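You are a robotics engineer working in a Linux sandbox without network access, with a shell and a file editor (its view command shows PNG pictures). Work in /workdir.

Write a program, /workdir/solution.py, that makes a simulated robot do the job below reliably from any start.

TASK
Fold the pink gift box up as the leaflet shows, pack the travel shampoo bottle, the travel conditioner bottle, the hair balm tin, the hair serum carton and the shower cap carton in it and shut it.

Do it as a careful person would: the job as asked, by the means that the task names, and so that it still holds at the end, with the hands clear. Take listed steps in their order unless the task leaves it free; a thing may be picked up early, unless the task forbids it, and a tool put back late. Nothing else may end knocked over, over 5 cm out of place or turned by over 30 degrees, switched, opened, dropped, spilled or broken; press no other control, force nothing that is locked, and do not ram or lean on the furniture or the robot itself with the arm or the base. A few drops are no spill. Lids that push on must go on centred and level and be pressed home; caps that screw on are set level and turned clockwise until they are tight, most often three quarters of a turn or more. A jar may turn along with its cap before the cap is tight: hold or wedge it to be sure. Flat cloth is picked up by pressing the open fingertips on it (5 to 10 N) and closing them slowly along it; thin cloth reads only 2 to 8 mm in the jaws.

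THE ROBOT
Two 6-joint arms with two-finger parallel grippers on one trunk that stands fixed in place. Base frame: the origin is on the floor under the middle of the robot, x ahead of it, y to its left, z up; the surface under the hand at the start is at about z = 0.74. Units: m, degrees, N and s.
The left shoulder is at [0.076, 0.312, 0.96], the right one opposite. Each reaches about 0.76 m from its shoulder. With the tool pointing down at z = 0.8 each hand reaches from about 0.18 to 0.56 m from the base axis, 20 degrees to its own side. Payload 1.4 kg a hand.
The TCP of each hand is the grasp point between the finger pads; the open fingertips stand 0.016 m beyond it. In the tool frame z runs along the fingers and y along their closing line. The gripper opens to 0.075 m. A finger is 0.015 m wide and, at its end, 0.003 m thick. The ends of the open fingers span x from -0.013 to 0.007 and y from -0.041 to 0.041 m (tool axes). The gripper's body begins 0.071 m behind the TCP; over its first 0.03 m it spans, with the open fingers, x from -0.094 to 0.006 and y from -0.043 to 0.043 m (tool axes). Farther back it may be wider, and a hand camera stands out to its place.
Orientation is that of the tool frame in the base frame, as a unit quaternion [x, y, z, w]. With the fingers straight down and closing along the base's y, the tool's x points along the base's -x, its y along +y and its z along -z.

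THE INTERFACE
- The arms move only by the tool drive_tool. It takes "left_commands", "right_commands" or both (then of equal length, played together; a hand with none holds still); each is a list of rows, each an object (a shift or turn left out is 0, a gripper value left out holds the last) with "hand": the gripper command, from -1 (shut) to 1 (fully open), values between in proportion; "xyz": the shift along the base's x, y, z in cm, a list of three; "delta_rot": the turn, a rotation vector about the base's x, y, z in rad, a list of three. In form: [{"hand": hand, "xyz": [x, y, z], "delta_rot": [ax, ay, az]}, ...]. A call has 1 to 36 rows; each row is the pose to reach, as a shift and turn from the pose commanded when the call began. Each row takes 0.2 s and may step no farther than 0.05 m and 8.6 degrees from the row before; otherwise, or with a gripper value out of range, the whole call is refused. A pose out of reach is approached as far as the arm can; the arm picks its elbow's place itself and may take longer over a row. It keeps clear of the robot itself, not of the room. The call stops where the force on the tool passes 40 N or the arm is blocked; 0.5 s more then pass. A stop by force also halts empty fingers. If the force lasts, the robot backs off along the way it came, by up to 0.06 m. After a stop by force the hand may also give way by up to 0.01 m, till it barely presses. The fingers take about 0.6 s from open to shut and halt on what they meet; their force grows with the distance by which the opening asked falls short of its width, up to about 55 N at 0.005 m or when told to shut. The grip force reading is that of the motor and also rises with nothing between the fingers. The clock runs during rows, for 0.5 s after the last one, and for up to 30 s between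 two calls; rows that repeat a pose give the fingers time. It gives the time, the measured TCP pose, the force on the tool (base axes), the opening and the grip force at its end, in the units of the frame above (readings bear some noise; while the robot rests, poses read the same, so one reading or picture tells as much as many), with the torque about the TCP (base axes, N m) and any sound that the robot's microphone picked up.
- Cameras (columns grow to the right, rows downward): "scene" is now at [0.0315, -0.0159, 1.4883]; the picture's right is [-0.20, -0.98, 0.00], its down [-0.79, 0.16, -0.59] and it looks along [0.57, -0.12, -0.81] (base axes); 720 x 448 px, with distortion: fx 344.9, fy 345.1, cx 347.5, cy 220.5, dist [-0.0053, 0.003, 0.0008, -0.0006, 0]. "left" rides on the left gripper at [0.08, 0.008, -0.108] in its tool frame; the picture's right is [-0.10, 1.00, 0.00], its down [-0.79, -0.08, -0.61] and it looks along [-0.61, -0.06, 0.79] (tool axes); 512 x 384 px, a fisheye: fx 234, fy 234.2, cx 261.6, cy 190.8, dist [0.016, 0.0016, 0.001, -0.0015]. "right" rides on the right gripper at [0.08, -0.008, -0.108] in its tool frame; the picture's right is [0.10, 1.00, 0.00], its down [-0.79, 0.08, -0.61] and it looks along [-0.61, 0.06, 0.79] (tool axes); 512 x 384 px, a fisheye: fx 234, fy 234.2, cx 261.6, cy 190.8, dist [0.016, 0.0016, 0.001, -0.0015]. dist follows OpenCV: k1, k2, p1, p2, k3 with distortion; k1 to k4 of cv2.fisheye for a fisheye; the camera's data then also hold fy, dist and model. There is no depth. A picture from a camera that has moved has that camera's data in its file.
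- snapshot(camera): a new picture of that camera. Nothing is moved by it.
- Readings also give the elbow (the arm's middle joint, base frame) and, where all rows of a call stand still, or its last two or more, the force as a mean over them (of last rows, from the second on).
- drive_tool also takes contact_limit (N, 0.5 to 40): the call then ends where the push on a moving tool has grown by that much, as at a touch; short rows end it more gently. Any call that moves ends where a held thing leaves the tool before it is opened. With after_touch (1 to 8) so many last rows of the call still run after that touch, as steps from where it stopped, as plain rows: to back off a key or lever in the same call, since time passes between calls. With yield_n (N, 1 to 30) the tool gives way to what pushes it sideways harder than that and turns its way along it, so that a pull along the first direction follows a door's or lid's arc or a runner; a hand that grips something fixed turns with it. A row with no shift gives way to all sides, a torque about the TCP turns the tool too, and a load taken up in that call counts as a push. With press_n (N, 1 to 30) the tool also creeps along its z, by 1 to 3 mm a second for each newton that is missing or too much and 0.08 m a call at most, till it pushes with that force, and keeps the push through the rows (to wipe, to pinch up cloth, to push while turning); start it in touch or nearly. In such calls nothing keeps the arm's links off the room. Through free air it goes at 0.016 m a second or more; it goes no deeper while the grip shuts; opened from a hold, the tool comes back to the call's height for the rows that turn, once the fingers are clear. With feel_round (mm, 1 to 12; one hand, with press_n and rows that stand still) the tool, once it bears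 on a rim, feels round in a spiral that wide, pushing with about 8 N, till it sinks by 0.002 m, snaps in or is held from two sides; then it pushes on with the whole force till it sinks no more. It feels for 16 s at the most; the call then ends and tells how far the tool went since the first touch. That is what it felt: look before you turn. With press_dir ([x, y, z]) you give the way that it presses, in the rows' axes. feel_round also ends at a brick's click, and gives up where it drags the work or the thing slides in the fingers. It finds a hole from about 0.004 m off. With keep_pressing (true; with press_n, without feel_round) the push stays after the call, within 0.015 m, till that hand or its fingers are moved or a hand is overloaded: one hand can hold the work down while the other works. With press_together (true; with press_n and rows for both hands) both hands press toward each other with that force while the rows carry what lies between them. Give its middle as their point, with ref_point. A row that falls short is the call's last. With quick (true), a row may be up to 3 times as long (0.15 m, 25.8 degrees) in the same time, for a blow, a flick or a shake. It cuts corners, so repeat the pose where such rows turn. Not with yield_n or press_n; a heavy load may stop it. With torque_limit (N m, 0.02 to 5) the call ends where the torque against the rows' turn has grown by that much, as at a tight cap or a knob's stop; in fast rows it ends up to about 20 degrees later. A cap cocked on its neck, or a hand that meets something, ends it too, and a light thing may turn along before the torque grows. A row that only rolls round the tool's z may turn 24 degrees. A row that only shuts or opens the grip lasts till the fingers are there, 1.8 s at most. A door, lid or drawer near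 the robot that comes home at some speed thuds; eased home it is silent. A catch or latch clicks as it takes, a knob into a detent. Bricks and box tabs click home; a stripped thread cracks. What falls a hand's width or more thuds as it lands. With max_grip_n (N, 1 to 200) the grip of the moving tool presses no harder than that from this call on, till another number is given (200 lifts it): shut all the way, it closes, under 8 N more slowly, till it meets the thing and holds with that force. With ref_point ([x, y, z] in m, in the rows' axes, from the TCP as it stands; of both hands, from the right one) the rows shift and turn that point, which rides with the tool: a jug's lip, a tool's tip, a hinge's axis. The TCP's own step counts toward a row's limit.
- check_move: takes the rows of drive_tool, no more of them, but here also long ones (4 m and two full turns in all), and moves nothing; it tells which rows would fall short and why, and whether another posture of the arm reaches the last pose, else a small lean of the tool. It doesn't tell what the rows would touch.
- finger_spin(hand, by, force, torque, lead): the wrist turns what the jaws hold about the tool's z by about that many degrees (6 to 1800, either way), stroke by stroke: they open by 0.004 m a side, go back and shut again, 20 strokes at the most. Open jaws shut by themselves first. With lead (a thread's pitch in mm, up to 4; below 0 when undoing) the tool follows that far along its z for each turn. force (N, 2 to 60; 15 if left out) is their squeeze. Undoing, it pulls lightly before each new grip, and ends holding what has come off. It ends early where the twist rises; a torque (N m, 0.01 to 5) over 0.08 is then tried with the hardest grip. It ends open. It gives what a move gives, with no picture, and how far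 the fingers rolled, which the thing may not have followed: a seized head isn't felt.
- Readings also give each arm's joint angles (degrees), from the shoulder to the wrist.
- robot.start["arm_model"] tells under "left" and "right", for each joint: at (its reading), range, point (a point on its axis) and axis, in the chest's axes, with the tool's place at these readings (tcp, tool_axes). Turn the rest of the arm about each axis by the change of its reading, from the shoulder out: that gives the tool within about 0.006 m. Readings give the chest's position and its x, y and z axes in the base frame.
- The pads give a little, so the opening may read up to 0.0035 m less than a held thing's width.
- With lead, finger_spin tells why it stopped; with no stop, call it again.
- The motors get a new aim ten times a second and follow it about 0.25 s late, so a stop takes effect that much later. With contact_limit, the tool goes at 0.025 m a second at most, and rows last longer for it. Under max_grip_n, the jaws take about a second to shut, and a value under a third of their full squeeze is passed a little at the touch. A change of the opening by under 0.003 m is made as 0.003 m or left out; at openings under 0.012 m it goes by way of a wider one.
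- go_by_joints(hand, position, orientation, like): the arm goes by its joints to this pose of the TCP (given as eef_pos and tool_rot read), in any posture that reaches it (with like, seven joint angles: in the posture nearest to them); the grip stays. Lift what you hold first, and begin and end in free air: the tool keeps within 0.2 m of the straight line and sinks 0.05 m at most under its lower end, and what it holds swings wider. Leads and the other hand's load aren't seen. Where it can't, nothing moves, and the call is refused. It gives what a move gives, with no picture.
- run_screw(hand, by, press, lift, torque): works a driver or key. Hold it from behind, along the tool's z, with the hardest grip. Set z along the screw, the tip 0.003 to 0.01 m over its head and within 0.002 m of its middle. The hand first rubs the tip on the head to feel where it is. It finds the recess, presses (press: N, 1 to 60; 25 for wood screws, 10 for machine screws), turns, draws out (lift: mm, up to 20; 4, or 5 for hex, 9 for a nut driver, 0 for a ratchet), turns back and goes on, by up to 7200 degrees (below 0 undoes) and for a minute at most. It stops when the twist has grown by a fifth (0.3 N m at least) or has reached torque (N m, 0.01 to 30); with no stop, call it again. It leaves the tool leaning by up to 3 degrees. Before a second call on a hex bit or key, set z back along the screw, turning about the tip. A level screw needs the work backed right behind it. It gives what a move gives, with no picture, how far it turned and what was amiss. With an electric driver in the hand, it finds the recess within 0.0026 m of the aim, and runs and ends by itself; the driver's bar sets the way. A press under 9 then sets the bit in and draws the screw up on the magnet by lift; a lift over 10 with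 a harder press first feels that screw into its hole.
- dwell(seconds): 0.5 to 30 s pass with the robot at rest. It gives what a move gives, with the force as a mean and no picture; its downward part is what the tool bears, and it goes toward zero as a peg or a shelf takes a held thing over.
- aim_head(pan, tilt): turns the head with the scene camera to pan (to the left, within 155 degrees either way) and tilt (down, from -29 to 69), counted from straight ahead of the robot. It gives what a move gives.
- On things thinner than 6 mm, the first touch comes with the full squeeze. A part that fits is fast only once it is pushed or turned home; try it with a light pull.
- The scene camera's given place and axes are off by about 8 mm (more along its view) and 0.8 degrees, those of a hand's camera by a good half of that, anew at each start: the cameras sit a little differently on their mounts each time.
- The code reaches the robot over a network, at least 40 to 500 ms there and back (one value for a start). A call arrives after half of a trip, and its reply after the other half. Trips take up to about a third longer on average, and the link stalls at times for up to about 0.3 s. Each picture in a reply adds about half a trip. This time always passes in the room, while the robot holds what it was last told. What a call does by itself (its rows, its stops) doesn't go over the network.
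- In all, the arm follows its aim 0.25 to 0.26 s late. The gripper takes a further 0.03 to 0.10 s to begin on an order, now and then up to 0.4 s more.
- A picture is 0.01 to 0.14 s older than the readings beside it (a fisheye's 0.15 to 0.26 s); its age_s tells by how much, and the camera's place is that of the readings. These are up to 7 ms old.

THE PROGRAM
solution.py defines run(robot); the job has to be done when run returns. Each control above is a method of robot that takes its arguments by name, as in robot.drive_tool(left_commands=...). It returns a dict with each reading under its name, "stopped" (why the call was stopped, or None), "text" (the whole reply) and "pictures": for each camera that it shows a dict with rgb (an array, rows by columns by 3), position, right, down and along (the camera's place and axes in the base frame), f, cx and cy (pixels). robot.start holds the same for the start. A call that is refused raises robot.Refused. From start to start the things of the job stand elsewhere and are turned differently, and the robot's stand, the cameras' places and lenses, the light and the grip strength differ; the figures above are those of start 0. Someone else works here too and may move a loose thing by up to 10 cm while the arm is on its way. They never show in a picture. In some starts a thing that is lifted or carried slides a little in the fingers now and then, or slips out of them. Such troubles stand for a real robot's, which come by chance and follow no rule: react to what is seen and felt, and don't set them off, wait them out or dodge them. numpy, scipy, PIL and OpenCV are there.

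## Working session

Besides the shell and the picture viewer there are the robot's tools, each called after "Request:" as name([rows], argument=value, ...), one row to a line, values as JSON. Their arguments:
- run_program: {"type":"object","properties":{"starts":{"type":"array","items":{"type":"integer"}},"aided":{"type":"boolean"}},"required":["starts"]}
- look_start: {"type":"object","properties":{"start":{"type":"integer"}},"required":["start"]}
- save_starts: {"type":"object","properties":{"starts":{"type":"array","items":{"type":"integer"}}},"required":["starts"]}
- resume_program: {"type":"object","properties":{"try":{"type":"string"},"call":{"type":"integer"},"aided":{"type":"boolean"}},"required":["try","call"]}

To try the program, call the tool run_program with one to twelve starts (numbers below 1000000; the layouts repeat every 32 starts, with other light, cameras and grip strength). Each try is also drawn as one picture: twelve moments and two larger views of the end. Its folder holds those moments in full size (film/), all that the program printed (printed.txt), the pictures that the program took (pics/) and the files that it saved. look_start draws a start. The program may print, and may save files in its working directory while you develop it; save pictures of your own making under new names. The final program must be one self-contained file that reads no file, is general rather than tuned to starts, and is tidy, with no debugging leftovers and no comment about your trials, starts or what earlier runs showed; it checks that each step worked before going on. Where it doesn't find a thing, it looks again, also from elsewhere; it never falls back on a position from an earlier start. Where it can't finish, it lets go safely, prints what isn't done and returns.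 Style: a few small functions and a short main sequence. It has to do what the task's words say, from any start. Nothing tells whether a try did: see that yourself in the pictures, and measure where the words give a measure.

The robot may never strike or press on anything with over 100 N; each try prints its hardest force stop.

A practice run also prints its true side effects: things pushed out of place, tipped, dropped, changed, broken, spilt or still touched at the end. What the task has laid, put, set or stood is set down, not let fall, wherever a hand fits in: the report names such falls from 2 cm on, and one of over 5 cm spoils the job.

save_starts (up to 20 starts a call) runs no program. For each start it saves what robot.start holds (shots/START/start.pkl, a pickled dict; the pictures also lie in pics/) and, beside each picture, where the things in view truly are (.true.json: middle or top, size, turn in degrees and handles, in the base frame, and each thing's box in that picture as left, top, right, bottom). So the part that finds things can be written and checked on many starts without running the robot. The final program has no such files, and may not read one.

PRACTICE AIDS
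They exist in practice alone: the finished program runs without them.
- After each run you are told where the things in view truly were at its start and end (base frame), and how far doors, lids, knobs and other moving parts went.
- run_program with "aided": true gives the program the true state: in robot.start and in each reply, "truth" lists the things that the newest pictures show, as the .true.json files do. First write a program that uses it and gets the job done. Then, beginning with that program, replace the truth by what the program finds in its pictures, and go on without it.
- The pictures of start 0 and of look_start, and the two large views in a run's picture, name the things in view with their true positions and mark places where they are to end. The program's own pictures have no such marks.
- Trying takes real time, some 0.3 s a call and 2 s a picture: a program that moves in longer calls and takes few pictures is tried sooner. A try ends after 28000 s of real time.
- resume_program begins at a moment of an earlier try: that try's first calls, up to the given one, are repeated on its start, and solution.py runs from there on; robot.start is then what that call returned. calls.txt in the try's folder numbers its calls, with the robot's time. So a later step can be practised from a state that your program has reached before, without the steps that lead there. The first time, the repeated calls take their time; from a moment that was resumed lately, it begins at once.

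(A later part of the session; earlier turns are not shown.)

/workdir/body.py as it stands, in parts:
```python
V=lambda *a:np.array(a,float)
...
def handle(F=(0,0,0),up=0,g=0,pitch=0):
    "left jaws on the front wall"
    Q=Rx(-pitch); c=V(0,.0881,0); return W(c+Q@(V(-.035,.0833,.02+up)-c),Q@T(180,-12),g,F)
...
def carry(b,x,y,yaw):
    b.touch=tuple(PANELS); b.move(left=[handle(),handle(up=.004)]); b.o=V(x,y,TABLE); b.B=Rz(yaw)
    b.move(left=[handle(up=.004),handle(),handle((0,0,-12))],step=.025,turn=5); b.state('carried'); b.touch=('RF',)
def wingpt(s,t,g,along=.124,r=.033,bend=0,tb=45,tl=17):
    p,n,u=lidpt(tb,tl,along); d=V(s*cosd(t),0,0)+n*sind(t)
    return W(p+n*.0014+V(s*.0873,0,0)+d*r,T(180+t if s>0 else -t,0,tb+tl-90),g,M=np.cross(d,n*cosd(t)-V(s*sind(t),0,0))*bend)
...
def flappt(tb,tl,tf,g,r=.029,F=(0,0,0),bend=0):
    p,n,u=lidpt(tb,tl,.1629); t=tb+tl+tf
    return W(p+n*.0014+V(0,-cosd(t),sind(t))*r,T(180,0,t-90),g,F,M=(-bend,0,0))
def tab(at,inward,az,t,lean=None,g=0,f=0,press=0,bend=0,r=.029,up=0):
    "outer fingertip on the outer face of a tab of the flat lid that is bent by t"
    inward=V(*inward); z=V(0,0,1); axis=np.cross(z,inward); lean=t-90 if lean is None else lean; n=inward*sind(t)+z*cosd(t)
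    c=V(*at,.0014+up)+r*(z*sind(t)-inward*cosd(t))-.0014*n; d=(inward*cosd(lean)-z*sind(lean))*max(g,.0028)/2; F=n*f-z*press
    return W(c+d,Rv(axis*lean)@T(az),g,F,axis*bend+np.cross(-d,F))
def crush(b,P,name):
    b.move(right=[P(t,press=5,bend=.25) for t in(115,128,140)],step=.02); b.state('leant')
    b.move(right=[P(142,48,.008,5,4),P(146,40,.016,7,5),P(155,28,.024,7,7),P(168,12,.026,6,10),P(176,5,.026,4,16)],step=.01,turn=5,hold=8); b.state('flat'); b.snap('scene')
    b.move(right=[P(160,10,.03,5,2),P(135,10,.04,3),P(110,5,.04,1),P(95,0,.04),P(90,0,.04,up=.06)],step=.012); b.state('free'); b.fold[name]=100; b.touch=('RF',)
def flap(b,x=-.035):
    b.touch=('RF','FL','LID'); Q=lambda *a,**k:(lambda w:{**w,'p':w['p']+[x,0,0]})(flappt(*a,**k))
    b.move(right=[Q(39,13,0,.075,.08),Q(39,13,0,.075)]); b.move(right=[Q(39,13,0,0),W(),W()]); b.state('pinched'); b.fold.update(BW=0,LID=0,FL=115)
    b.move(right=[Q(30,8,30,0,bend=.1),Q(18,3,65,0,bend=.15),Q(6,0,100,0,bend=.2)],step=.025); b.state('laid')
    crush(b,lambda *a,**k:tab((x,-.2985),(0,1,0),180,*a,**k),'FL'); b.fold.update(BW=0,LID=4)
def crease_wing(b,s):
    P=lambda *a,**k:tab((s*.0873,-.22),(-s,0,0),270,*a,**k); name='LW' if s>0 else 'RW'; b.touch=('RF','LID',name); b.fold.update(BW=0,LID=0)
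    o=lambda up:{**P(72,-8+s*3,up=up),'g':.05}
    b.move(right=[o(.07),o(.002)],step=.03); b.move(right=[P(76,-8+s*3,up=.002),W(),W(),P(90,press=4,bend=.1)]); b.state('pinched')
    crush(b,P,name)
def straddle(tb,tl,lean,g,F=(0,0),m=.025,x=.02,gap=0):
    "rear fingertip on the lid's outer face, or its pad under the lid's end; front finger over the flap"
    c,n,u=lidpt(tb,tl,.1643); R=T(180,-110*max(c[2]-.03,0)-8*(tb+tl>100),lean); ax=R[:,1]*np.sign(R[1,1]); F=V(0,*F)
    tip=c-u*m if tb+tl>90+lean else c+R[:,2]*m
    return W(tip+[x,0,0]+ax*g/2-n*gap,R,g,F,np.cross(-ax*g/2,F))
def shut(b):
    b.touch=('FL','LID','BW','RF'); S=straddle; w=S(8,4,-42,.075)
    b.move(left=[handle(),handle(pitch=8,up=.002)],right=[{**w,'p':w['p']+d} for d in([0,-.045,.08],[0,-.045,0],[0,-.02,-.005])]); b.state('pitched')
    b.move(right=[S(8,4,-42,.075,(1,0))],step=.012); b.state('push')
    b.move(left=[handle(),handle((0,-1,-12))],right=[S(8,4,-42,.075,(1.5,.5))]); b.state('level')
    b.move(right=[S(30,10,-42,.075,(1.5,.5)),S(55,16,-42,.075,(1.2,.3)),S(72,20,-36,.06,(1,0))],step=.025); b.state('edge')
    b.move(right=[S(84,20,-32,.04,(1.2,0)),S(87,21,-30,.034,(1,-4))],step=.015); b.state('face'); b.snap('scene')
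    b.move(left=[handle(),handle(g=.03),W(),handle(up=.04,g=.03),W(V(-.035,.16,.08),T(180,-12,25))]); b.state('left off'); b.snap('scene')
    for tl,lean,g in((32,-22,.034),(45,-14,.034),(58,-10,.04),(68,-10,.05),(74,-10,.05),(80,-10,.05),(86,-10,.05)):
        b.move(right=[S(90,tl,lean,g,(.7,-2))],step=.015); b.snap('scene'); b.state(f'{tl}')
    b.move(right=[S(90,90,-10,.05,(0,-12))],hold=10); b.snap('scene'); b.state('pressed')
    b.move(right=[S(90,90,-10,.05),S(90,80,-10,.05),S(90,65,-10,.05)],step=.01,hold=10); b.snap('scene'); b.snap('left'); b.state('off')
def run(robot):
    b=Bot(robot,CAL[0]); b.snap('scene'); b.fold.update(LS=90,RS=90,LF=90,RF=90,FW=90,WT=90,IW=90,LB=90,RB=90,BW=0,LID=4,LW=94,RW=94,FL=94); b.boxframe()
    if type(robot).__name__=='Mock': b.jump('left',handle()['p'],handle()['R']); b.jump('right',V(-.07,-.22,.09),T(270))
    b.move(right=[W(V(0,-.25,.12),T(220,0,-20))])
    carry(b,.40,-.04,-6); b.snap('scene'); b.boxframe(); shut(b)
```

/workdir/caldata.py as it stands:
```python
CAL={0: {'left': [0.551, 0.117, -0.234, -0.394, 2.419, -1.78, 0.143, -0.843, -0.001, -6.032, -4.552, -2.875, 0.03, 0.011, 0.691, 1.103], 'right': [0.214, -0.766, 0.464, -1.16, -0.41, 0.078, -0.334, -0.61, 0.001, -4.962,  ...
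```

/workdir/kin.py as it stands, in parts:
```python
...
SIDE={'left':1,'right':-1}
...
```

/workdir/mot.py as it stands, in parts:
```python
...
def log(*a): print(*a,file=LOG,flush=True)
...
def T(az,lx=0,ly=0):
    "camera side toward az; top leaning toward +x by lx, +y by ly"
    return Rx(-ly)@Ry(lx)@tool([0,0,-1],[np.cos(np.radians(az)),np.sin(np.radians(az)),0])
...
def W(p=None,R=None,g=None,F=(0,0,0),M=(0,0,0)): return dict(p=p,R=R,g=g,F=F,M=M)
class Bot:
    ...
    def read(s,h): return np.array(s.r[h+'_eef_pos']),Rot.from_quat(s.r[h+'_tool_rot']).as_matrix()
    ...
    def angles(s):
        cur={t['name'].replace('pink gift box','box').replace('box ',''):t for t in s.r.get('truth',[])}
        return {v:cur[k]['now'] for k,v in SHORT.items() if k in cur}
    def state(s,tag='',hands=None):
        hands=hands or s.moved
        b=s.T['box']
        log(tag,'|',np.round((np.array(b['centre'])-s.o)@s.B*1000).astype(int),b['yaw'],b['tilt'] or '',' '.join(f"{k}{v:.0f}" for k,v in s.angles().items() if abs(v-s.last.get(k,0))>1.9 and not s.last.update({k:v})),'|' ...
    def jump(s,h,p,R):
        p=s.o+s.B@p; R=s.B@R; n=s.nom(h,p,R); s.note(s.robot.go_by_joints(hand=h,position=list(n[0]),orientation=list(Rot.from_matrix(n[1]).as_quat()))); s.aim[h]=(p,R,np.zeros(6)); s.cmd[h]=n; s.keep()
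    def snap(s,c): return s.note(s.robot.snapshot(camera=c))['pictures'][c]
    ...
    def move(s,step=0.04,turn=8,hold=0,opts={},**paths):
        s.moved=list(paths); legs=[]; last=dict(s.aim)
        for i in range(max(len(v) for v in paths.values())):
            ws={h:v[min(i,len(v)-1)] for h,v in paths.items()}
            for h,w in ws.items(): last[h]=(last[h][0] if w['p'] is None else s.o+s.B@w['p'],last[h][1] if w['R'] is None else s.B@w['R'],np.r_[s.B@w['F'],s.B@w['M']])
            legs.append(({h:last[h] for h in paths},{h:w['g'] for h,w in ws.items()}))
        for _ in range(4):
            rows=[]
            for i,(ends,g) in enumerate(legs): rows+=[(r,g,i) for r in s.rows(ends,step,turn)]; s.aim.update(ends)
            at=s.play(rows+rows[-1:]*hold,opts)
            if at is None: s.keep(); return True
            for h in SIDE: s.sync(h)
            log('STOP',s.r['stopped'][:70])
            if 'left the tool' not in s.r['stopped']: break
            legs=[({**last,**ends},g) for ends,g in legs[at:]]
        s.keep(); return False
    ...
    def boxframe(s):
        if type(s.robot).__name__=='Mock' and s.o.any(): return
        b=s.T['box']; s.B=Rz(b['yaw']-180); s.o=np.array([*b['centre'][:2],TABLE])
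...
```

View /workdir/tmp/a.png

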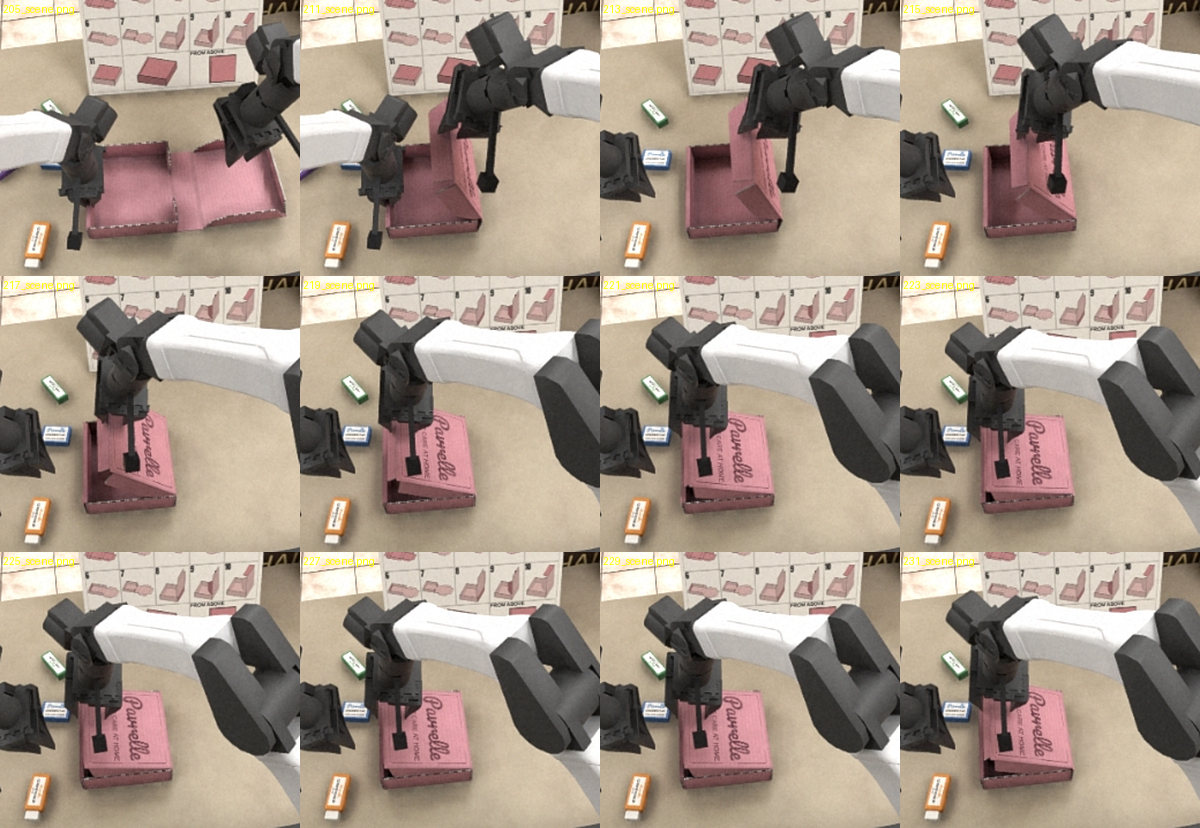

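```bash
cd /workdir; cp body.py b_shut.py; python3 - <<'E'
s=open('body.py').read()
i=s.index('def crush('); j=s.index('def flap(b')
s=s[:i]+'''def crush(b,P,name,k=0,hold=8):
    b.move(right=[P(t,press=5,bend=.25) for t in(115,128,140)],step=.02); b.state('leant')
    b.move(right=[P(142,48,.008,6+k,3),P(146,40,.016,8+k,4-k),P(155,28,.024,9+k,5-k),P(168,12,.026,10+k,6-k),P(178,0,.026,12,12)],step=.01,turn=5,hold=hold); b.state('flat')
    b.move(right=[P(160,10,.03,5,2),P(135,10,.04,3),P(110,5,.04,1),P(95,0,.04),P(90,0,.04,up=.06)],step=.012); b.state('free'); b.fold[name]=100; b.touch=('RF',)
'''+s[j:]
s=s.replace("180,*a,**k),'FL'); b.fold.update(BW=0,LID=4)","180,*a,**k),'FL',2,5); b.fold.update(BW=0,LID=4)")
s=s.replace("def crease_wing(b,s):","""def crease_flap(b,hold):
    P=lambda *a,**k:tab((-.035,-.2985),(0,1,0),180,*a,**k); b.touch=('RF','LID','FL')
    o=lambda up:{**P(92,up=up),'g':.05}
    b.move(right=[o(.06),o(.002)],step=.03); b.move(right=[P(92,up=.002),W(),W(),P(95,press=4,bend=.1)]); b.state('pinched')
    crush(b,P,'FL',2,hold)
def crease_wing(b,s):""")
i=s.index('def run(')
s=s[:i]+'''def run(robot):
    b=Bot(robot,CAL[0]); b.snap('scene'); b.boxframe(); b.fold.update(LS=90,RS=90,LF=90,RF=90,FW=90,WT=90,IW=90,LB=90,RB=90,BW=39,LID=13,LW=66,RW=66)
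    if type(robot).__name__=='Mock': w=wingpt(-1,68,0,.22); b.jump('left',handle()['p'],handle()['R']); b.jump('right',w['p'],w['R'])
    b.move(right=[W(flappt(39,13,0,0,.09)['p'],T(240,0,-35),.075)])
    flap(b); b.snap('scene'); log(b.angles()['FL'] if 'FL' in b.angles() else 0); crease_flap(b,5); log(b.angles().get('FL')); crease_flap(b,100); log(b.angles().get('FL'))
    b.move(right=[W(V(0,-.23,.1),T(270))]); crease_wing(b,1); crease_wing(b,-1); b.snap('scene'); b.state(); log(b.angles())
    b.move(right=[W(V(0,-.25,.12),T(220,0,-20))])
    carry(b,.40,-.04,-6); b.snap('scene'); b.boxframe(); shut(b); log(b.angles())
'''
s=s.replace("b.move(right=[S(90,tl,lean,g,(.7,-2))],step=.015); b.snap('scene');","b.move(right=[S(90-3*(tl>60),tl+3*(tl>60),lean,g,(.7*(tl<60),-2))],step=.015);")
open('body.py','w').write(s)
E
./mk 052 131 && ./dry .473 -.012 -28
```

```text
state at 236.8 for 236.9
time 128 calls 51
```

Request:
resume_program(try="052_start0", call=131, aided=true)

```text
start 0: the program ran to its end; ended at 366 s after 58 calls; force stops 0; side effects: care box lid is still touched; picture: runs/058_start0/film.png
truly, at the start (base frame, m): pink gift box middle [0.461, -0.174, 0.741], turned 164.0 degrees; travel shampoo bottle middle [0.52, 0.21, 0.75], turned -56.0 degrees; pink gift box inside top [0.461, -0.176, 0.743], turned 164.0 degrees; travel conditioner bottle middle [0.324, 0.156, 0.75], turned 165.0 degrees; hair balm tin middle [0.475, 0.343, 0.75], turned 72.0 degrees; hair serum carton middle [0.641, 0.108, 0.75], turned 29.0 degrees; shower cap carton middle [0.51, 0.11, 0.749], turned -103.0 degrees; pink gift box right side middle [0.35, -0.141, 0.741], turned to 0.0 degrees (shut 90.0, open 0.0); pink gift box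 right front ear middle [0.381, -0.034, 0.741], turned to -0.0 degrees (shut 90.0, open 0.0); pink gift box right back ear middle [0.319, -0.248, 0.741], turned to 0.0 degrees (shut 90.0, open 0.0); pink gift box front wall middle [0.492, -0.067, 0.741], turned to -0.0 degrees (shut 90.0, open 0.0); pink gift box wall top middle [0.5, -0.04, 0.741], turned to -0.0 degrees (shut 90.0, open 0.0); pink gift box inner wall middle [0.508, -0.014, 0.741], turned to 0.0 degrees (shut 90.0, open 0.0); pink gift box back wall middle [0.43, -0.281, 0.741], turned to -0.0 degrees (shut 90.0, open 0.0); pink gift box right lid wing middle [0.298, -0.356, 0.741], turned to 0.0 degrees (shut 90.0, open 0.0); pink gift box left side middle [0.573, -0.207, 0.741], turned to 0.0 degrees (shut 90.0, open 0.0)
truly, at the end (base frame, m): pink gift box middle [0.405, -0.027, 0.741], turned 175.0 degrees; travel shampoo bottle middle [0.52, 0.21, 0.75], turned -56.0 degrees; pink gift box inside top [0.405, -0.029, 0.743], turned 175.0 degrees; travel conditioner bottle middle [0.324, 0.156, 0.75], turned 165.0 degrees; hair balm tin middle [0.475, 0.343, 0.75], turned 72.0 degrees; hair serum carton middle [0.641, 0.108, 0.75], turned 29.0 degrees; shower cap carton middle [0.51, 0.11, 0.749], turned -103.0 degrees; pink gift box lid flap middle [0.41, 0.032, 0.843], turned to 103.3 degrees (shut 90.0, open 0.0); pink gift box lid middle [0.404, -0.045, 0.826], turned to 69.4 degrees (shut 90.0, open 0.0); pink gift box wall top middle [0.412, 0.056, 0.791], turned to 80.4 degrees (shut 90.0, open 0.0); pink gift box front wall middle [0.413, 0.06, 0.766], turned to 89.5 degrees (shut 90.0, open 0.0); pink gift box right front ear middle [0.351, 0.061, 0.766], turned to 89.6 degrees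 (shut 90.0, open 0.0); pink gift box inner wall middle [0.412, 0.053, 0.768], turned to 98.7 degrees (shut 90.0, open 0.0); pink gift box right lid wing middle [0.32, -0.027, 0.811], turned to 95.7 degrees (shut 90.0, open 0.0); pink gift box left side middle [0.497, -0.035, 0.766], turned to 89.5 degrees (shut 90.0, open 0.0); pink gift box right side middle [0.314, -0.019, 0.766], turned to 90.8 degrees (shut 90.0, open 0.0)
truly, parts that move: pink gift box right side turns from 90 (shut) to 0 (open) degrees: 0 at the start, 0 to 91 on the way, 90.8 at the end; pink gift box right front ear turns from 90 (shut) to 0 (open) degrees: -0 at the start, -0 to 89.6 on the way, 89.6 at the end; pink gift box right back ear turns from 90 (shut) to 0 (open) degrees: 0 at the start, 0 to 91.3 on the way, 91.2 at the end; pink gift box front wall turns from 90 (shut) to 0 (open) degrees: -0 at the start, -0 to 90 on the way, 89.5 at the end; pink gift box wall top turns from 90 (shut) to 0 (open) degrees: -0 at the start, -0 to 80.7 on the way, 80.4 at the end; pink gift box inner wall turns from 90 (shut) to 0 (open) degrees: 0 at the start, 0 to 99.8 on the way, 98.7 at the end; pink gift box back wall turns from 90 (shut) to 0 (open) degrees: -0 at the start, -0.1 to 90.5 on the way, 90.5 at the end; pink gift box right lid wing turns from 90 (shut) to 0 (open) degrees: 0 at the start, 0 to 172 on the way, 95.7 at the end
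```

```bash
cd /workdir && ./show -n 3 -w 300 -p scene -c "(220,100,480,340)" -s=-3:
```

```text
pinched | [0 0 1] 152.0 LID13 RW66 | r[0 2 3] a1 F[1 0 0] o2
laid | [0 0 1] 152.0 LID9 FL97 | r[0 0 5] a0 F[1 0 0] o2
leant | [0 0 2] 152.0 LID0 FL139 | r[1 2 1] a1 F[ 1 3 -3] o2
flat | [0 0 2] 152.0 FL172 | r[ 2 -7 0] a3 F[ 0 1 -22] o26
free | [0 0 2] 152.0 LID4 FL96 | r[0 1 1] a0 F[0 0 0] o39
95.5
pinched | [0 0 1] 152.0 FL93 | r[-1 0 0] a0 F[ 1 1 -1] o2
leant | [0 0 2] 152.0 LID0 FL140 | r[ 0 -2 -4] a0 F[ 3 4 -3] o2
flat | [0 1 2] 152.0 FL172 | r[ 2 -8 0] a2 F[ -2 0 -21] o27
free | [0 1 1] 152.0 LID3 FL100 | r[ 0 -1 1] a0 F[1 0 0] o40
99.8
pinched | [0 1 2] 152.0 FL93 | r[ 1 0 -2] a0 F[1 0 0] o2
leant | [0 1 2] 152.0 LID0 FL140 | r[ 2 -2 -5] a0 F[ 3 4 -2] o2
flat | [0 1 2] 152.0 FL172 | r[ 3 -7 0] a2 F[ -1 2 -22] o27
free | [0 1 1] 152.0 LID3 FL104 | r[ 1 -1 3] a0 F[-2 -1 1] o40
103.7
pinched | [1 0 1] 153.0 LB90 BW-0 LID1 LW89 | r[3 2 3] a1 F[-1 1 -6] o2
leant | [1 0 2] 153.0 LW139 | r[0 0 0] a1 F[ 1 1 -5] o2
flat | [0 1 2] 152.0 LW172 | r[4 0 0] a1 F[ 0 1 -21] o27
free | [0 1 1] 152.0 LID3 LW96 | r[ 0 1 -1] a1 F[ 0 -1 1] o40
pinched | [0 1 1] 152.0 RW90 | r[-2 1 3] a0 F[ 1 2 -4] o2
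leant | [0 1 2] 152.0 RW141 | r[-1 1 1] a1 F[ 3 3 -2] o2
flat | [0 1 2] 152.0 LID0 RW172 | r[-8 0 -1] a3 F[ 0 -1 -22] o27
free | [2 2 1] 153.0 LID3 RW96 | r[2 0 1] a1 F[-1 -2 0] o40
 | [2 2 1] 153.0 | r[2 0 1] a1 F[-1 -2 0] o40
{'RS': 90.8, 'LS': 88.8, 'RF': 89.6, 'RB': 91.2, 'FW': 89.7, 'WT': 80.7, 'IW': 99.7, 'LID': 3.2, 'RW': 95.8, 'FL': 103.6}
carried | [3 0 1] 174.0 | l[ 4 -1 4] a1 F[ 0 -1 -12] o9
pitched | [-1 0 12] 174.0 7 | l[ 3 -1 3] a1 F[0 0 0] o9 r[ 2 -1 2] a0 F[0 1 0] o75
push | [-1 0 12] 174.0 7 | r[1 2 3] a1 F[-1 0 0] o75
level | [1 3 2] 174.0 LID5 | l[3 1 4] a1 F[ -2 -1 -10] o9 r[0 5 6] a2 F[-1 0 0] o75
edge | [1 3 2] 174.0 LID20 | r[0 1 3] a1 F[2 1 0] o60
face | [1 3 2] 174.0 LID24 FL112 | r[-3 -4 -6] a2 F[-1 1 -2] o34
left off | [1 3 1] 174.0 BW84 | l[ 1 -2 2] a0 F[-2 0 0] o30
32 | [ 3 12 1] 175.0 BW90 LID27 | r[-1 -1 -1] a1 F[ 3 2 -1] o34
45 | [ 4 13 1] 175.0 LID41 | r[-1 1 1] a1 F[ 1 3 -1] o34
58 | [ 4 14 1] 175.0 LID55 FL104 | r[-1 1 -1] a1 F[-2 0 0] o40
68 | [ 4 14 1] 175.0 LID65 | r[ 0 -1 0] a1 F[ 1 2 -1] o50
74 | [ 4 14 1] 175.0 LID72 | r[ 0 -2 0] a1 F[ 2 2 -1] o50
80 | [ 4 14 1] 175.0 LID79 | r[ 1 -2 -1] a1 F[ 2 2 -1] o50
86 | [ 4 14 1] 175.0 LID85 | r[ 2 -3 1] a1 F[ 2 3 -1] o50
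pressed | [ 0 12 1] 175.0 LID92 | r[-4 -8 -7] a2 F[ 1 1 -10] o50
off | [ 1 13 1] 175.0 LID69 | r[ 1 -1 0] a0 F[1 0 0] o50
{'RS': 90.8, 'LS': 89.5, 'FW': 89.5, 'WT': 80.4, 'IW': 98.7, 'LID': 69.4, 'RW': 95.7, 'LW': 96.2, 'FL': 103.3}

3 pics
```

```bash
cd /workdir; python3 - <<'E'
s=open('body.py').read()
i=s.index("    crush(b,lambda *a,**k:tab((x,-.2985)"); j=s.index('def crease_wing(')
s=s[:i]+'''    P=lambda *a,**k:tab((x,-.2985),(0,1,0),180,*a,**k)
    b.move(right=[P(t,press=5,bend=.25) for t in(115,over)],step=.02,hold=2); b.state('leant')
    b.move(right=[P(100,press=3,bend=.1),P(72,press=1),{**P(72),'g':.03},W(),{**P(72,-10,up=.06),'g':.03}]); b.state('free'); b.fold.update(BW=0,LID=4,FL=68); b.touch=('RF',)
'''+s[j:]
s=s.replace("def flap(b,x=-.035):","def flap(b,x=-.035,over=127):")
i=s.index("    b.move(right=[S(84,20,-32")
s=s[:i]+'''    b.move(right=[S(84,20,-34,.044,(1.2,0)),S(87,21,-32,.038,(1,-4))],step=.015); b.state('face')
    b.move(left=[handle(),handle(g=.03),W(),handle(up=.04,g=.03),horn(-.005,.025),horn(-.012,.02)]); b.state('left off')
    b.move(right=[S(90,30,-25,.038,(.7,-2.5))],left=[horn(-.01),horn(.004)],step=.01); b.state('hooked',SIDE); b.snap('scene')
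    for tl,lean,g,f in((45,-18,.04,2),(57,-14,.044,2),(63,-14,.046,2.5),(69,-14,.046,3),(75,-14,.046,4),(82,-14,.046,5)):
        b.move(right=[S(90,tl,lean,g,(.5*(tl<60),-f))],step=.012); b.state(f'{tl}',SIDE)
        if tl in(63,82): b.snap('scene')
    b.move(right=[S(90,84,-14,.046,(0,-7))]*2,left=[horn(.004,.012),horn(.02,.04)],step=.01); b.state('out',SIDE)
    b.move(right=[S(90,90,-10,.046,(0,-12))],left=[W(V(-.04,.16,.09))],hold=10); b.snap('scene'); b.state('pressed')
    b.move(right=[S(90,90,-10,.05),S(90,80,-10,.05),S(90,65,-10,.05)],step=.01,hold=10); b.snap('scene'); b.snap('left'); b.state('off')
def horn(dy=0,up=0): return W(V(-.045,.074+dy,.045+up),T(180,-15,27),0)
def run(robot):
    b=Bot(robot,CAL[0]); b.snap('scene'); b.boxframe(); b.fold.update(LS=90,RS=90,LF=90,RF=90,FW=90,WT=90,IW=90,LB=90,RB=90,BW=39,LID=13,LW=66,RW=66)
    if type(robot).__name__=='Mock': w=wingpt(-1,68,0,.22); b.jump('left',handle()['p'],handle()['R']); b.jump('right',w['p'],w['R'])
    b.move(right=[W(flappt(39,13,0,0,.09)['p'],T(240,0,-35),.075)])
    flap(b); b.move(right=[W(V(0,-.23,.1),T(270))]); crease_wing(b,1); crease_wing(b,-1); b.snap('scene'); b.state()
    b.move(right=[W(V(0,-.25,.12),T(220,0,-20))])
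    carry(b,.40,-.04,-6); b.snap('scene'); b.boxframe(); shut(b); log(b.angles())
'''
s=s.replace("m=.025,x=.02,gap=0","m=.022,x=.04,gap=0")
open('body.py','w').write(s)
E
./mk 052 131 && ./dry .473 -.012 -28
```

```text
state at 236.8 for 236.9
8 drive line [324, 143] gap 135 wrist/wrist joint 31 platform -7
32 drive line [345, 143] gap 13 body/finger joint 45 platform 39
33 drive line [345, 143] gap 9 body/finger joint 44 platform 39
34 drive line [345, 143] gap 1 body/body joint 44 platform 39
35 drive line [345, 143] gap -3 body/body joint 43 platform 39
36 drive line [347, 143] gap -1 body/body joint 43 platform 39
time 82 calls 38
```

```bash
cd /workdir && sed -i "s/V(-.045,.074+dy,.045+up),T(180,-15,27)/V(-.052,.074+dy,.045+up),T(180,-22,27)/; s/m=.022,x=.04,gap=0/m=.022,x=.05,gap=0/; s/((45,-18,.04,2),(57,-14,.044,2),(63,-14,.046,2.5),(69,-14,.046,3),(75,-14,.046,4),(82,-14,.046,5))/((45,-22,.04,2),(57,-22,.04,2),(63,-22,.04,2.5),(69,-24,.04,3),(75,-26,.04,4),(82,-26,.04,5))/; s/S(90,84,-14,.046,(0,-7))/S(90,84,-26,.04,(0,-7))/; s/P(72,press=1),{\*\*P(72),'g':.03},W(),{\*\*P(72,-10,up=.06),'g':.03}/P(84,press=1),{**P(78,-4),'g':.04},W(),{**P(78,-4,up=.06),'g':.04}/" body.py && ./mk 052 131 && ./dry .473 -.012 -28
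```

```text
state at 236.8 for 236.9
time 82 calls 38
```

Request:
resume_program(try="052_start0", call=131, aided=true)

```text
start 0: the program ran to its end; ended at 323 s after 47 calls; force stops 0; side effects: none; picture: runs/059_start0/film.png
truly, at the start (base frame, m): pink gift box middle [0.461, -0.174, 0.741], turned 164.0 degrees; travel shampoo bottle middle [0.52, 0.21, 0.75], turned -56.0 degrees; pink gift box inside top [0.461, -0.176, 0.743], turned 164.0 degrees; travel conditioner bottle middle [0.324, 0.156, 0.75], turned 165.0 degrees; hair balm tin middle [0.475, 0.343, 0.75], turned 72.0 degrees; hair serum carton middle [0.641, 0.108, 0.75], turned 29.0 degrees; shower cap carton middle [0.51, 0.11, 0.749], turned -103.0 degrees; pink gift box right side middle [0.35, -0.141, 0.741], turned to 0.0 degrees (shut 90.0, open 0.0); pink gift box right front ear middle [0.381, -0.034, 0.741], turned to -0.0 degrees (shut 90.0, open 0.0); pink gift box right back ear middle [0.319, -0.248, 0.741], turned to 0.0 degrees (shut 90.0, open 0.0); pink gift box front wall middle [0.492, -0.067, 0.741], turned to -0.0 degrees (shut 90.0, open 0.0); pink gift box wall top middle [0.5, -0.04, 0.741], turned to -0.0 degrees (shut 90.0, open 0.0); pink gift box inner wall middle [0.508, -0.014, 0.741], turned to 0.0 degrees (shut 90.0, open 0.0); pink gift box back wall middle [0.43, -0.281, 0.741], turned to -0.0 degrees (shut 90.0, open 0.0); pink gift box right lid wing middle [0.298, -0.356, 0.741], turned to 0.0 degrees (shut 90.0, open 0.0); pink gift box left side middle [0.573, -0.207, 0.741], turned to 0.0 degrees (shut 90.0, open 0.0)
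truly, at the end (base frame, m): pink gift box middle [0.415, -0.084, 0.741], turned -160.0 degrees; travel shampoo bottle middle [0.52, 0.21, 0.75], turned -56.0 degrees; pink gift box inside top [0.415, -0.086, 0.743], turned -160.0 degrees; travel conditioner bottle middle [0.324, 0.156, 0.75], turned 165.0 degrees; hair balm tin middle [0.475, 0.343, 0.75], turned 72.0 degrees; hair serum carton middle [0.641, 0.108, 0.75], turned 29.0 degrees; shower cap carton middle [0.512, 0.117, 0.749], turned -108.0 degrees; pink gift box wall top middle [0.386, -0.006, 0.791], turned to 77.6 degrees (shut 90.0, open 0.0); pink gift box inner wall middle [0.388, -0.009, 0.768], turned to 101.4 degrees (shut 90.0, open 0.0); pink gift box front wall middle [0.385, -0.003, 0.766], turned to 89.6 degrees (shut 90.0, open 0.0); pink gift box left side middle [0.5, -0.054, 0.766], turned to 91.3 degrees (shut 90.0, open 0.0); pink gift box left back ear middle [0.502, -0.141, 0.765], turned to 89.7 degrees (shut 90.0, open 0.0); pink gift box right side middle [0.329, -0.115, 0.766], turned to 91.1 degrees (shut 90.0, open 0.0); pink gift box right back ear middle [0.382, -0.183, 0.765], turned to 91.3 degrees (shut 90.0, open 0.0); pink gift box back wall middle [0.451, -0.187, 0.751], turned to 23.3 degrees (shut 90.0, open 0.0); pink gift box left lid wing middle [0.554, -0.219, 0.837], turned to 91.9 degrees (shut 90.0, open 0.0)
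truly, parts that move: pink gift box right side turns from 90 (shut) to 0 (open) degrees: 0 at the start, 0 to 91.1 on the way, 91.1 at the end; pink gift box right front ear turns from 90 (shut) to 0 (open) degrees: -0 at the start, -0 to 89.7 on the way, 89.6 at the end; pink gift box right back ear turns from 90 (shut) to 0 (open) degrees: 0 at the start, 0 to 91.3 on the way, 91.3 at the end; pink gift box front wall turns from 90 (shut) to 0 (open) degrees: -0 at the start, -0 to 90.2 on the way, 89.6 at the end; pink gift box wall top turns from 90 (shut) to 0 (open) degrees: -0 at the start, -0 to 80.7 on the way, 77.6 at the end; pink gift box inner wall turns from 90 (shut) to 0 (open) degrees: 0 at the start, 0 to 102.3 on the way, 101.4 at the end; pink gift box back wall turns from 90 (shut) to 0 (open) degrees: -0 at the start, -0.3 to 39.2 on the way, 23.3 at the end; pink gift box right lid wing turns from 90 (shut) to 0 (open) degrees: 0 at the start, 0 to 172 on the way, 91 at the end
```

```bash
cd /workdir && ./show -n 4 -w 300 -p scene -c "(220,100,480,340)" -s=-4:
```

```text
pinched | [0 0 2] 152.0 RW66 | r[0 2 2] a1 F[0 1 0] o2
laid | [0 0 1] 152.0 LID9 FL96 | r[1 0 5] a0 F[ 2 1 -1] o2
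leant | [0 0 2] 152.0 LID0 FL126 | r[1 1 1] a1 F[ 0 -1 -4] o2
free | [0 0 2] 152.0 LID4 FL65 | r[ 1 0 -1] a0 F[1 0 1] o40
pinched | [1 0 2] 153.0 LB90 BW-0 LW89 | r[4 3 2] a1 F[-2 0 -5] o2
leant | [1 0 1] 152.0 LW139 | r[1 0 1] a2 F[-1 3 -5] o2
flat | [0 0 2] 152.0 LID0 LW172 | r[ 3 -1 0] a1 F[ 0 1 -21] o26
free | [0 0 1] 151.0 LID3 LW96 | r[ 0 -1 -1] a1 F[0 0 0] o40
pinched | [0 0 2] 152.0 RW90 | r[-1 0 5] a0 F[ 1 3 -5] o2
leant | [0 1 1] 152.0 RW141 | r[0 0 2] a1 F[ 2 5 -6] o2
flat | [0 1 2] 152.0 LID0 RW172 | r[-7 0 0] a2 F[ -1 -1 -21] o27
free | [2 1 1] 153.0 LID3 RW96 | r[1 0 0] a0 F[0 0 0] o40
 | [2 1 1] 153.0 | r[1 0 0] a0 F[0 0 0] o40
carried | [3 0 1] 174.0 | l[4 0 4] a1 F[ -1 -2 -13] o9
pitched | [ 0 1 12] 174.0 7 | l[3 0 3] a1 F[ 0 -1 0] o9 r[ 4 -3 1] a0 F[-1 1 0] o75
push | [ 2 3 11] 175.0 6 LID7 LW94 | r[ 7 -4 7] a1 F[-1 1 1] o75
level | [1 2 1] 174.0 | l[2 0 4] a1 F[ 0 -2 -11] o9 r[1 5 7] a1 F[ 0 0 -1] o75
edge | [1 2 2] 174.0 LID20 | r[0 3 3] a1 F[2 1 0] o60
face | [1 2 1] 175.0 LID50 FL21 | r[ 2 8 11] a2 F[ 0 1 -4] o39
left off | [-18 -10 9] 178.0 5 WT77 IW102 LID59 FL18 | l[-4 7 -4] a2 F[ 1 -1 -1] o9
STOP stopped in row 5 (right hand): the held thing left the tool; the comma
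hooked | [-3 -4 2] -180.0 LID61 FL50 | l[ 5 -3 5] a1 F[ 1 1 -2] o8 r[ 6 2 11] a2 F[-1 1 -5] o38
45 | [5 2 2] -176.0 FL55 | l[ 6 -1 5] a1 F[ 1 -1 -4] o8 r[ 21 -11 31] a6 F[ 1 4 -9] o38
STOP stopped in row 3 (left hand): the held thing left the tool; the comman
57 | [30 20 1] -158.0 LID58 LW91 | l[ 7 -1 7] a2 F[ 1 -1 -5] o0 r[32 13 50] a10 F[ -1 3 -11] o38
63 | [30 20 1] -158.0 | l[ 7 -1 7] a2 F[ 0 -1 -4] o0 r[42 17 60] a13 F[ -1 2 -12] o41
STOP stopped in row 2 (right hand): the arm was blocked (hand on something 
69 | [29 15 1] -157.0 LID54 RW93 LW94 | l[0 0 0] a0 F[0 0 0] o0 r[0 0 0] a0 F[-1 -1 0] o41
75 | [ 13 -24 1] -158.0 LID58 FL96 | l[0 0 0] a0 F[0 0 1] o0 r[13 15 27] a5 F[ 0 -1 -10] o41
82 | [ 13 -24 4] -158.0 2 | l[0 0 0] a0 F[0 0 0] o0 r[15 15 43] a7 F[ 2 0 -17] o40
out | [ 14 -24 7] -158.0 3 FL92 | l[-4 1 -5] a1 F[0 0 1] o0 r[16 22 45] a8 F[ 3 -2 -18] o40
pressed | [ 17 -43 1] -160.0 BW23 | r[-24 -22 -50] a9 F[1 0 0] o46 l[-4 1 -5] a1 F[-1 0 1] o0
off | [ 17 -43 1] -160.0 | r[ -9 -5 -13] a3 F[ 0 -1 0] o50
{'RS': 91.1, 'LS': 91.3, 'RB': 91.3, 'LB': 89.7, 'FW': 89.6, 'WT': 77.6, 'IW': 101.4, 'BW': 23.3, 'LW': 91.9}

4 pics
```

View /workdir/tmp/a.png

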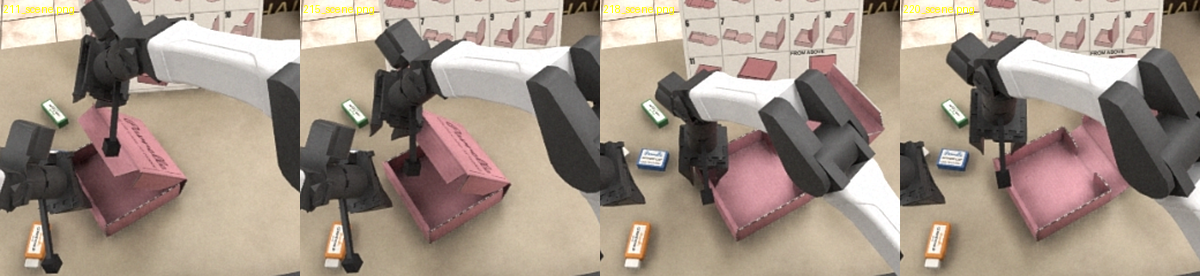

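```bash
cd /workdir; python3 - <<'E'
s=open('body.py').read()
s=s.replace("S(55,16,-42,.075,(1.2,.3)),S(72,20,-36,.06,(1,0))]","S(55,16,-45,.075,(1.2,.3)),S(72,20,-52,.075,(1,0)),S(84,20,-55,.075,(1.2,0))]")
s=s.replace("b.move(right=[S(84,20,-34,.044,(1.2,0)),S(87,21,-32,.038,(1,-4))],step=.015); b.state('face')","b.move(right=[S(84,20,-55,g,(1.2,0)) for g in(.065,.055,.045,.036)]+[S(87,21,-30,.036,(1,-3.5))],step=.015); b.state('face')")
s=s.replace("S(90,30,-25,.038,","S(90,30,-24,.036,")
s=s.replace("log('STOP'","log('STOP'")
i=s.index('def run(')
s=s[:i]+'''def run(robot):
    b=Bot(robot,CAL[0]); b.snap('scene'); b.boxframe(); b.fold.update(LS=90,RS=90,LF=90,RF=90,FW=90,WT=90,IW=90,LB=90,RB=90,BW=0,LID=4,LW=96,RW=96,FL=66)
    if type(robot).__name__=='Mock': b.jump('left',handle()['p'],handle()['R']); b.jump('right',V(0,-.25,.12),T(220,0,-20))
    shut(b); log(b.angles())
'''
open('body.py','w').write(s)
E
grep -n snapshot runs/059_start0/calls.txt | tail -9; ./mk 059 155; ./dry .403 -.04 -6
```

```text
132:132 237.1 s snapshot
150:150 282.0 s snapshot
154:154 287.4 s snapshot
163:163 302.0 s snapshot
168:168 308.2 s snapshot
172:172 313.3 s snapshot
175:175 318.3 s snapshot
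177:177 323.0 s snapshot
178:178 323.2 s snapshot
state at 289.6 for 289.6
time 34 calls 18
```

```bash
cd /workdir && ./mk 059 154
```

```text
state at 287.3 for 287.4
```

Request:
resume_program(try="059_start0", call=154, aided=true)

```text
start 0: the program ran to its end; ended at 320 s after 24 calls; force stops 0; side effects: care box flap is still touched; picture: runs/060_start0/film.png
truly, at the start (base frame, m): pink gift box middle [0.461, -0.174, 0.741], turned 164.0 degrees; travel shampoo bottle middle [0.52, 0.21, 0.75], turned -56.0 degrees; pink gift box inside top [0.461, -0.176, 0.743], turned 164.0 degrees; travel conditioner bottle middle [0.324, 0.156, 0.75], turned 165.0 degrees; hair balm tin middle [0.475, 0.343, 0.75], turned 72.0 degrees; hair serum carton middle [0.641, 0.108, 0.75], turned 29.0 degrees; shower cap carton middle [0.51, 0.11, 0.749], turned -103.0 degrees; pink gift box right side middle [0.35, -0.141, 0.741], turned to 0.0 degrees (shut 90.0, open 0.0); pink gift box right front ear middle [0.381, -0.034, 0.741], turned to -0.0 degrees (shut 90.0, open 0.0); pink gift box right back ear middle [0.319, -0.248, 0.741], turned to 0.0 degrees (shut 90.0, open 0.0); pink gift box front wall middle [0.492, -0.067, 0.741], turned to -0.0 degrees (shut 90.0, open 0.0); pink gift box wall top middle [0.5, -0.04, 0.741], turned to -0.0 degrees (shut 90.0, open 0.0); pink gift box inner wall middle [0.508, -0.014, 0.741], turned to 0.0 degrees (shut 90.0, open 0.0); pink gift box back wall middle [0.43, -0.281, 0.741], turned to -0.0 degrees (shut 90.0, open 0.0); pink gift box right lid wing middle [0.298, -0.356, 0.741], turned to 0.0 degrees (shut 90.0, open 0.0); pink gift box left side middle [0.573, -0.207, 0.741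], turned to 0.0 degrees (shut 90.0, open 0.0)
truly, at the end (base frame, m): pink gift box middle [0.419, -0.042, 0.741], turned -169.0 degrees; travel shampoo bottle middle [0.52, 0.21, 0.75], turned -56.0 degrees; pink gift box inside top [0.419, -0.044, 0.743], turned -169.0 degrees; travel conditioner bottle middle [0.324, 0.156, 0.75], turned 165.0 degrees; hair balm tin middle [0.475, 0.343, 0.75], turned 72.0 degrees; hair serum carton middle [0.641, 0.108, 0.75], turned 29.0 degrees; shower cap carton middle [0.51, 0.11, 0.749], turned -103.0 degrees; pink gift box lid flap middle [0.403, 0.036, 0.856], turned to -3.9 degrees (shut 90.0, open 0.0); pink gift box left lid wing middle [0.504, -0.03, 0.802], turned to 92.5 degrees (shut 90.0, open 0.0); pink gift box lid middle [0.422, -0.056, 0.819], turned to 74.3 degrees (shut 90.0, open 0.0); pink gift box wall top middle [0.402, 0.039, 0.791], turned to 79.1 degrees (shut 90.0, open 0.0); pink gift box front wall middle [0.402, 0.043, 0.766], turned to 89.5 degrees (shut 90.0, open 0.0); pink gift box left side middle [0.509, -0.024, 0.766], turned to 89.2 degrees (shut 90.0, open 0.0); pink gift box right lid wing middle [0.336, -0.064, 0.802], turned to 95.2 degrees (shut 90.0, open 0.0); pink gift box left back ear middle [0.498, -0.112, 0.766], turned to 89.2 degrees (shut 90.0, open 0.0); pink gift box back wall middle [0.436, -0.129, 0.766], turned to 85.3 degrees (shut 90.0, open 0.0)
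truly, parts that move: pink gift box right side turns from 90 (shut) to 0 (open) degrees: 0 at the start, 0 to 91 on the way, 90.9 at the end; pink gift box right front ear turns from 90 (shut) to 0 (open) degrees: -0 at the start, -0 to 89.6 on the way, 89.6 at the end; pink gift box right back ear turns from 90 (shut) to 0 (open) degrees: 0 at the start, 0 to 91.3 on the way, 90.9 at the end; pink gift box front wall turns from 90 (shut) to 0 (open) degrees: -0 at the start, -0 to 90 on the way, 89.5 at the end; pink gift box wall top turns from 90 (shut) to 0 (open) degrees: -0 at the start, -0 to 80.7 on the way, 79.1 at the end; pink gift box inner wall turns from 90 (shut) to 0 (open) degrees: 0 at the start, 0 to 100 on the way, 99.9 at the end; pink gift box back wall turns from 90 (shut) to 0 (open) degrees: -0 at the start, -0.3 to 85.3 on the way, 85.3 at the end; pink gift box right lid wing turns from 90 (shut) to 0 (open) degrees: 0 at the start, 0 to 172 on the way, 95.2 at the end
```

```bash
cd /workdir && ./show -n 5 -w 250 -p scene -c "(220,100,480,340)" -s=-5:
```

```text
pitched | [ 0 1 12] 174.0 7 LID6 | l[3 0 3] a1 F[ 0 1 -3] o9 r[ 5 -4 2] a0 F[-2 2 0] o75
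push | [ 0 2 12] 174.0 7 LW94 | r[1 4 3] a1 F[-3 2 1] o75
level | [1 1 2] 174.0 | l[ 2 -1 4] a1 F[ 0 -1 -12] o9 r[0 5 5] a2 F[1 0 0] o75
edge | [1 1 2] 174.0 LID21 | r[1 0 4] a1 F[0 1 0] o75
face | [1 1 1] 174.0 LID26 FL76 | r[-2 2 -1] a1 F[ 1 1 -1] o36
STOP stopped in row 9 (left hand): the held thing left the tool; the comman
left off | [-3 2 1] 174.0 LID24 FL83 | l[1 0 2] a1 F[ 0 0 -1] o0
hooked | [-3 3 1] 174.0 LID30 | l[ 0 -3 1] a0 F[-2 1 2] o0 r[-2 2 -2] a1 F[ 2 1 -1] o36
45 | [-3 3 1] 174.0 LID44 FL67 | l[ 0 -3 1] a0 F[0 1 0] o0 r[-3 -3 -3] a1 F[ 1 1 -1] o40
57 | [3 6 1] 178.0 LID51 FL64 | l[ 0 -3 1] a0 F[ 0 -1 -1] o0 r[ 2 -4 8] a1 F[ 2 3 -4] o40
63 | [6 9 2] -180.0 LID62 FL48 | l[ 1 -3 1] a1 F[0 0 0] o0 r[ 5 -10 13] a2 F[ 3 4 -7] o41
69 | [11 12 1] -177.0 FL44 | l[ 2 -3 2] a1 F[ 0 -4 -3] o0 r[ 8 -9 25] a2 F[ 1 4 -10] o40
75 | [15 14 2] -175.0 FL39 | l[ 3 -3 4] a2 F[ 0 -4 2] o0 r[11 -9 36] a3 F[ 4 8 -17] o40
82 | [24 12 1] -171.0 LID69 FL4 | l[ 5 -7 7] a4 F[ 0 -4 -2] o0 r[15 -5 41] a3 F[ 0 3 -12] o40
out | [15 -3 1] -169.0 LID92 FL-24 | l[-2 0 -3] a0 F[0 0 1] o0 r[ -1 -12 -13] a3 F[ 0 2 -5] o40
pressed | [15 -3 1] -169.0 FL-37 | r[ -1 -12 -2] a2 F[ 0 2 -11] o46 l[-1 1 -2] a1 F[0 0 0] o0
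off | [16 0 1] -169.0 LID74 FL-4 | r[ 1 0 -2] a0 F[-1 1 0] o50
{'LS': 89.2, 'LB': 89.2, 'FW': 89.5, 'WT': 79.1, 'IW': 99.9, 'LID': 74.3, 'RW': 95.2, 'LW': 92.5, 'FL': -3.9}

5 pics
```

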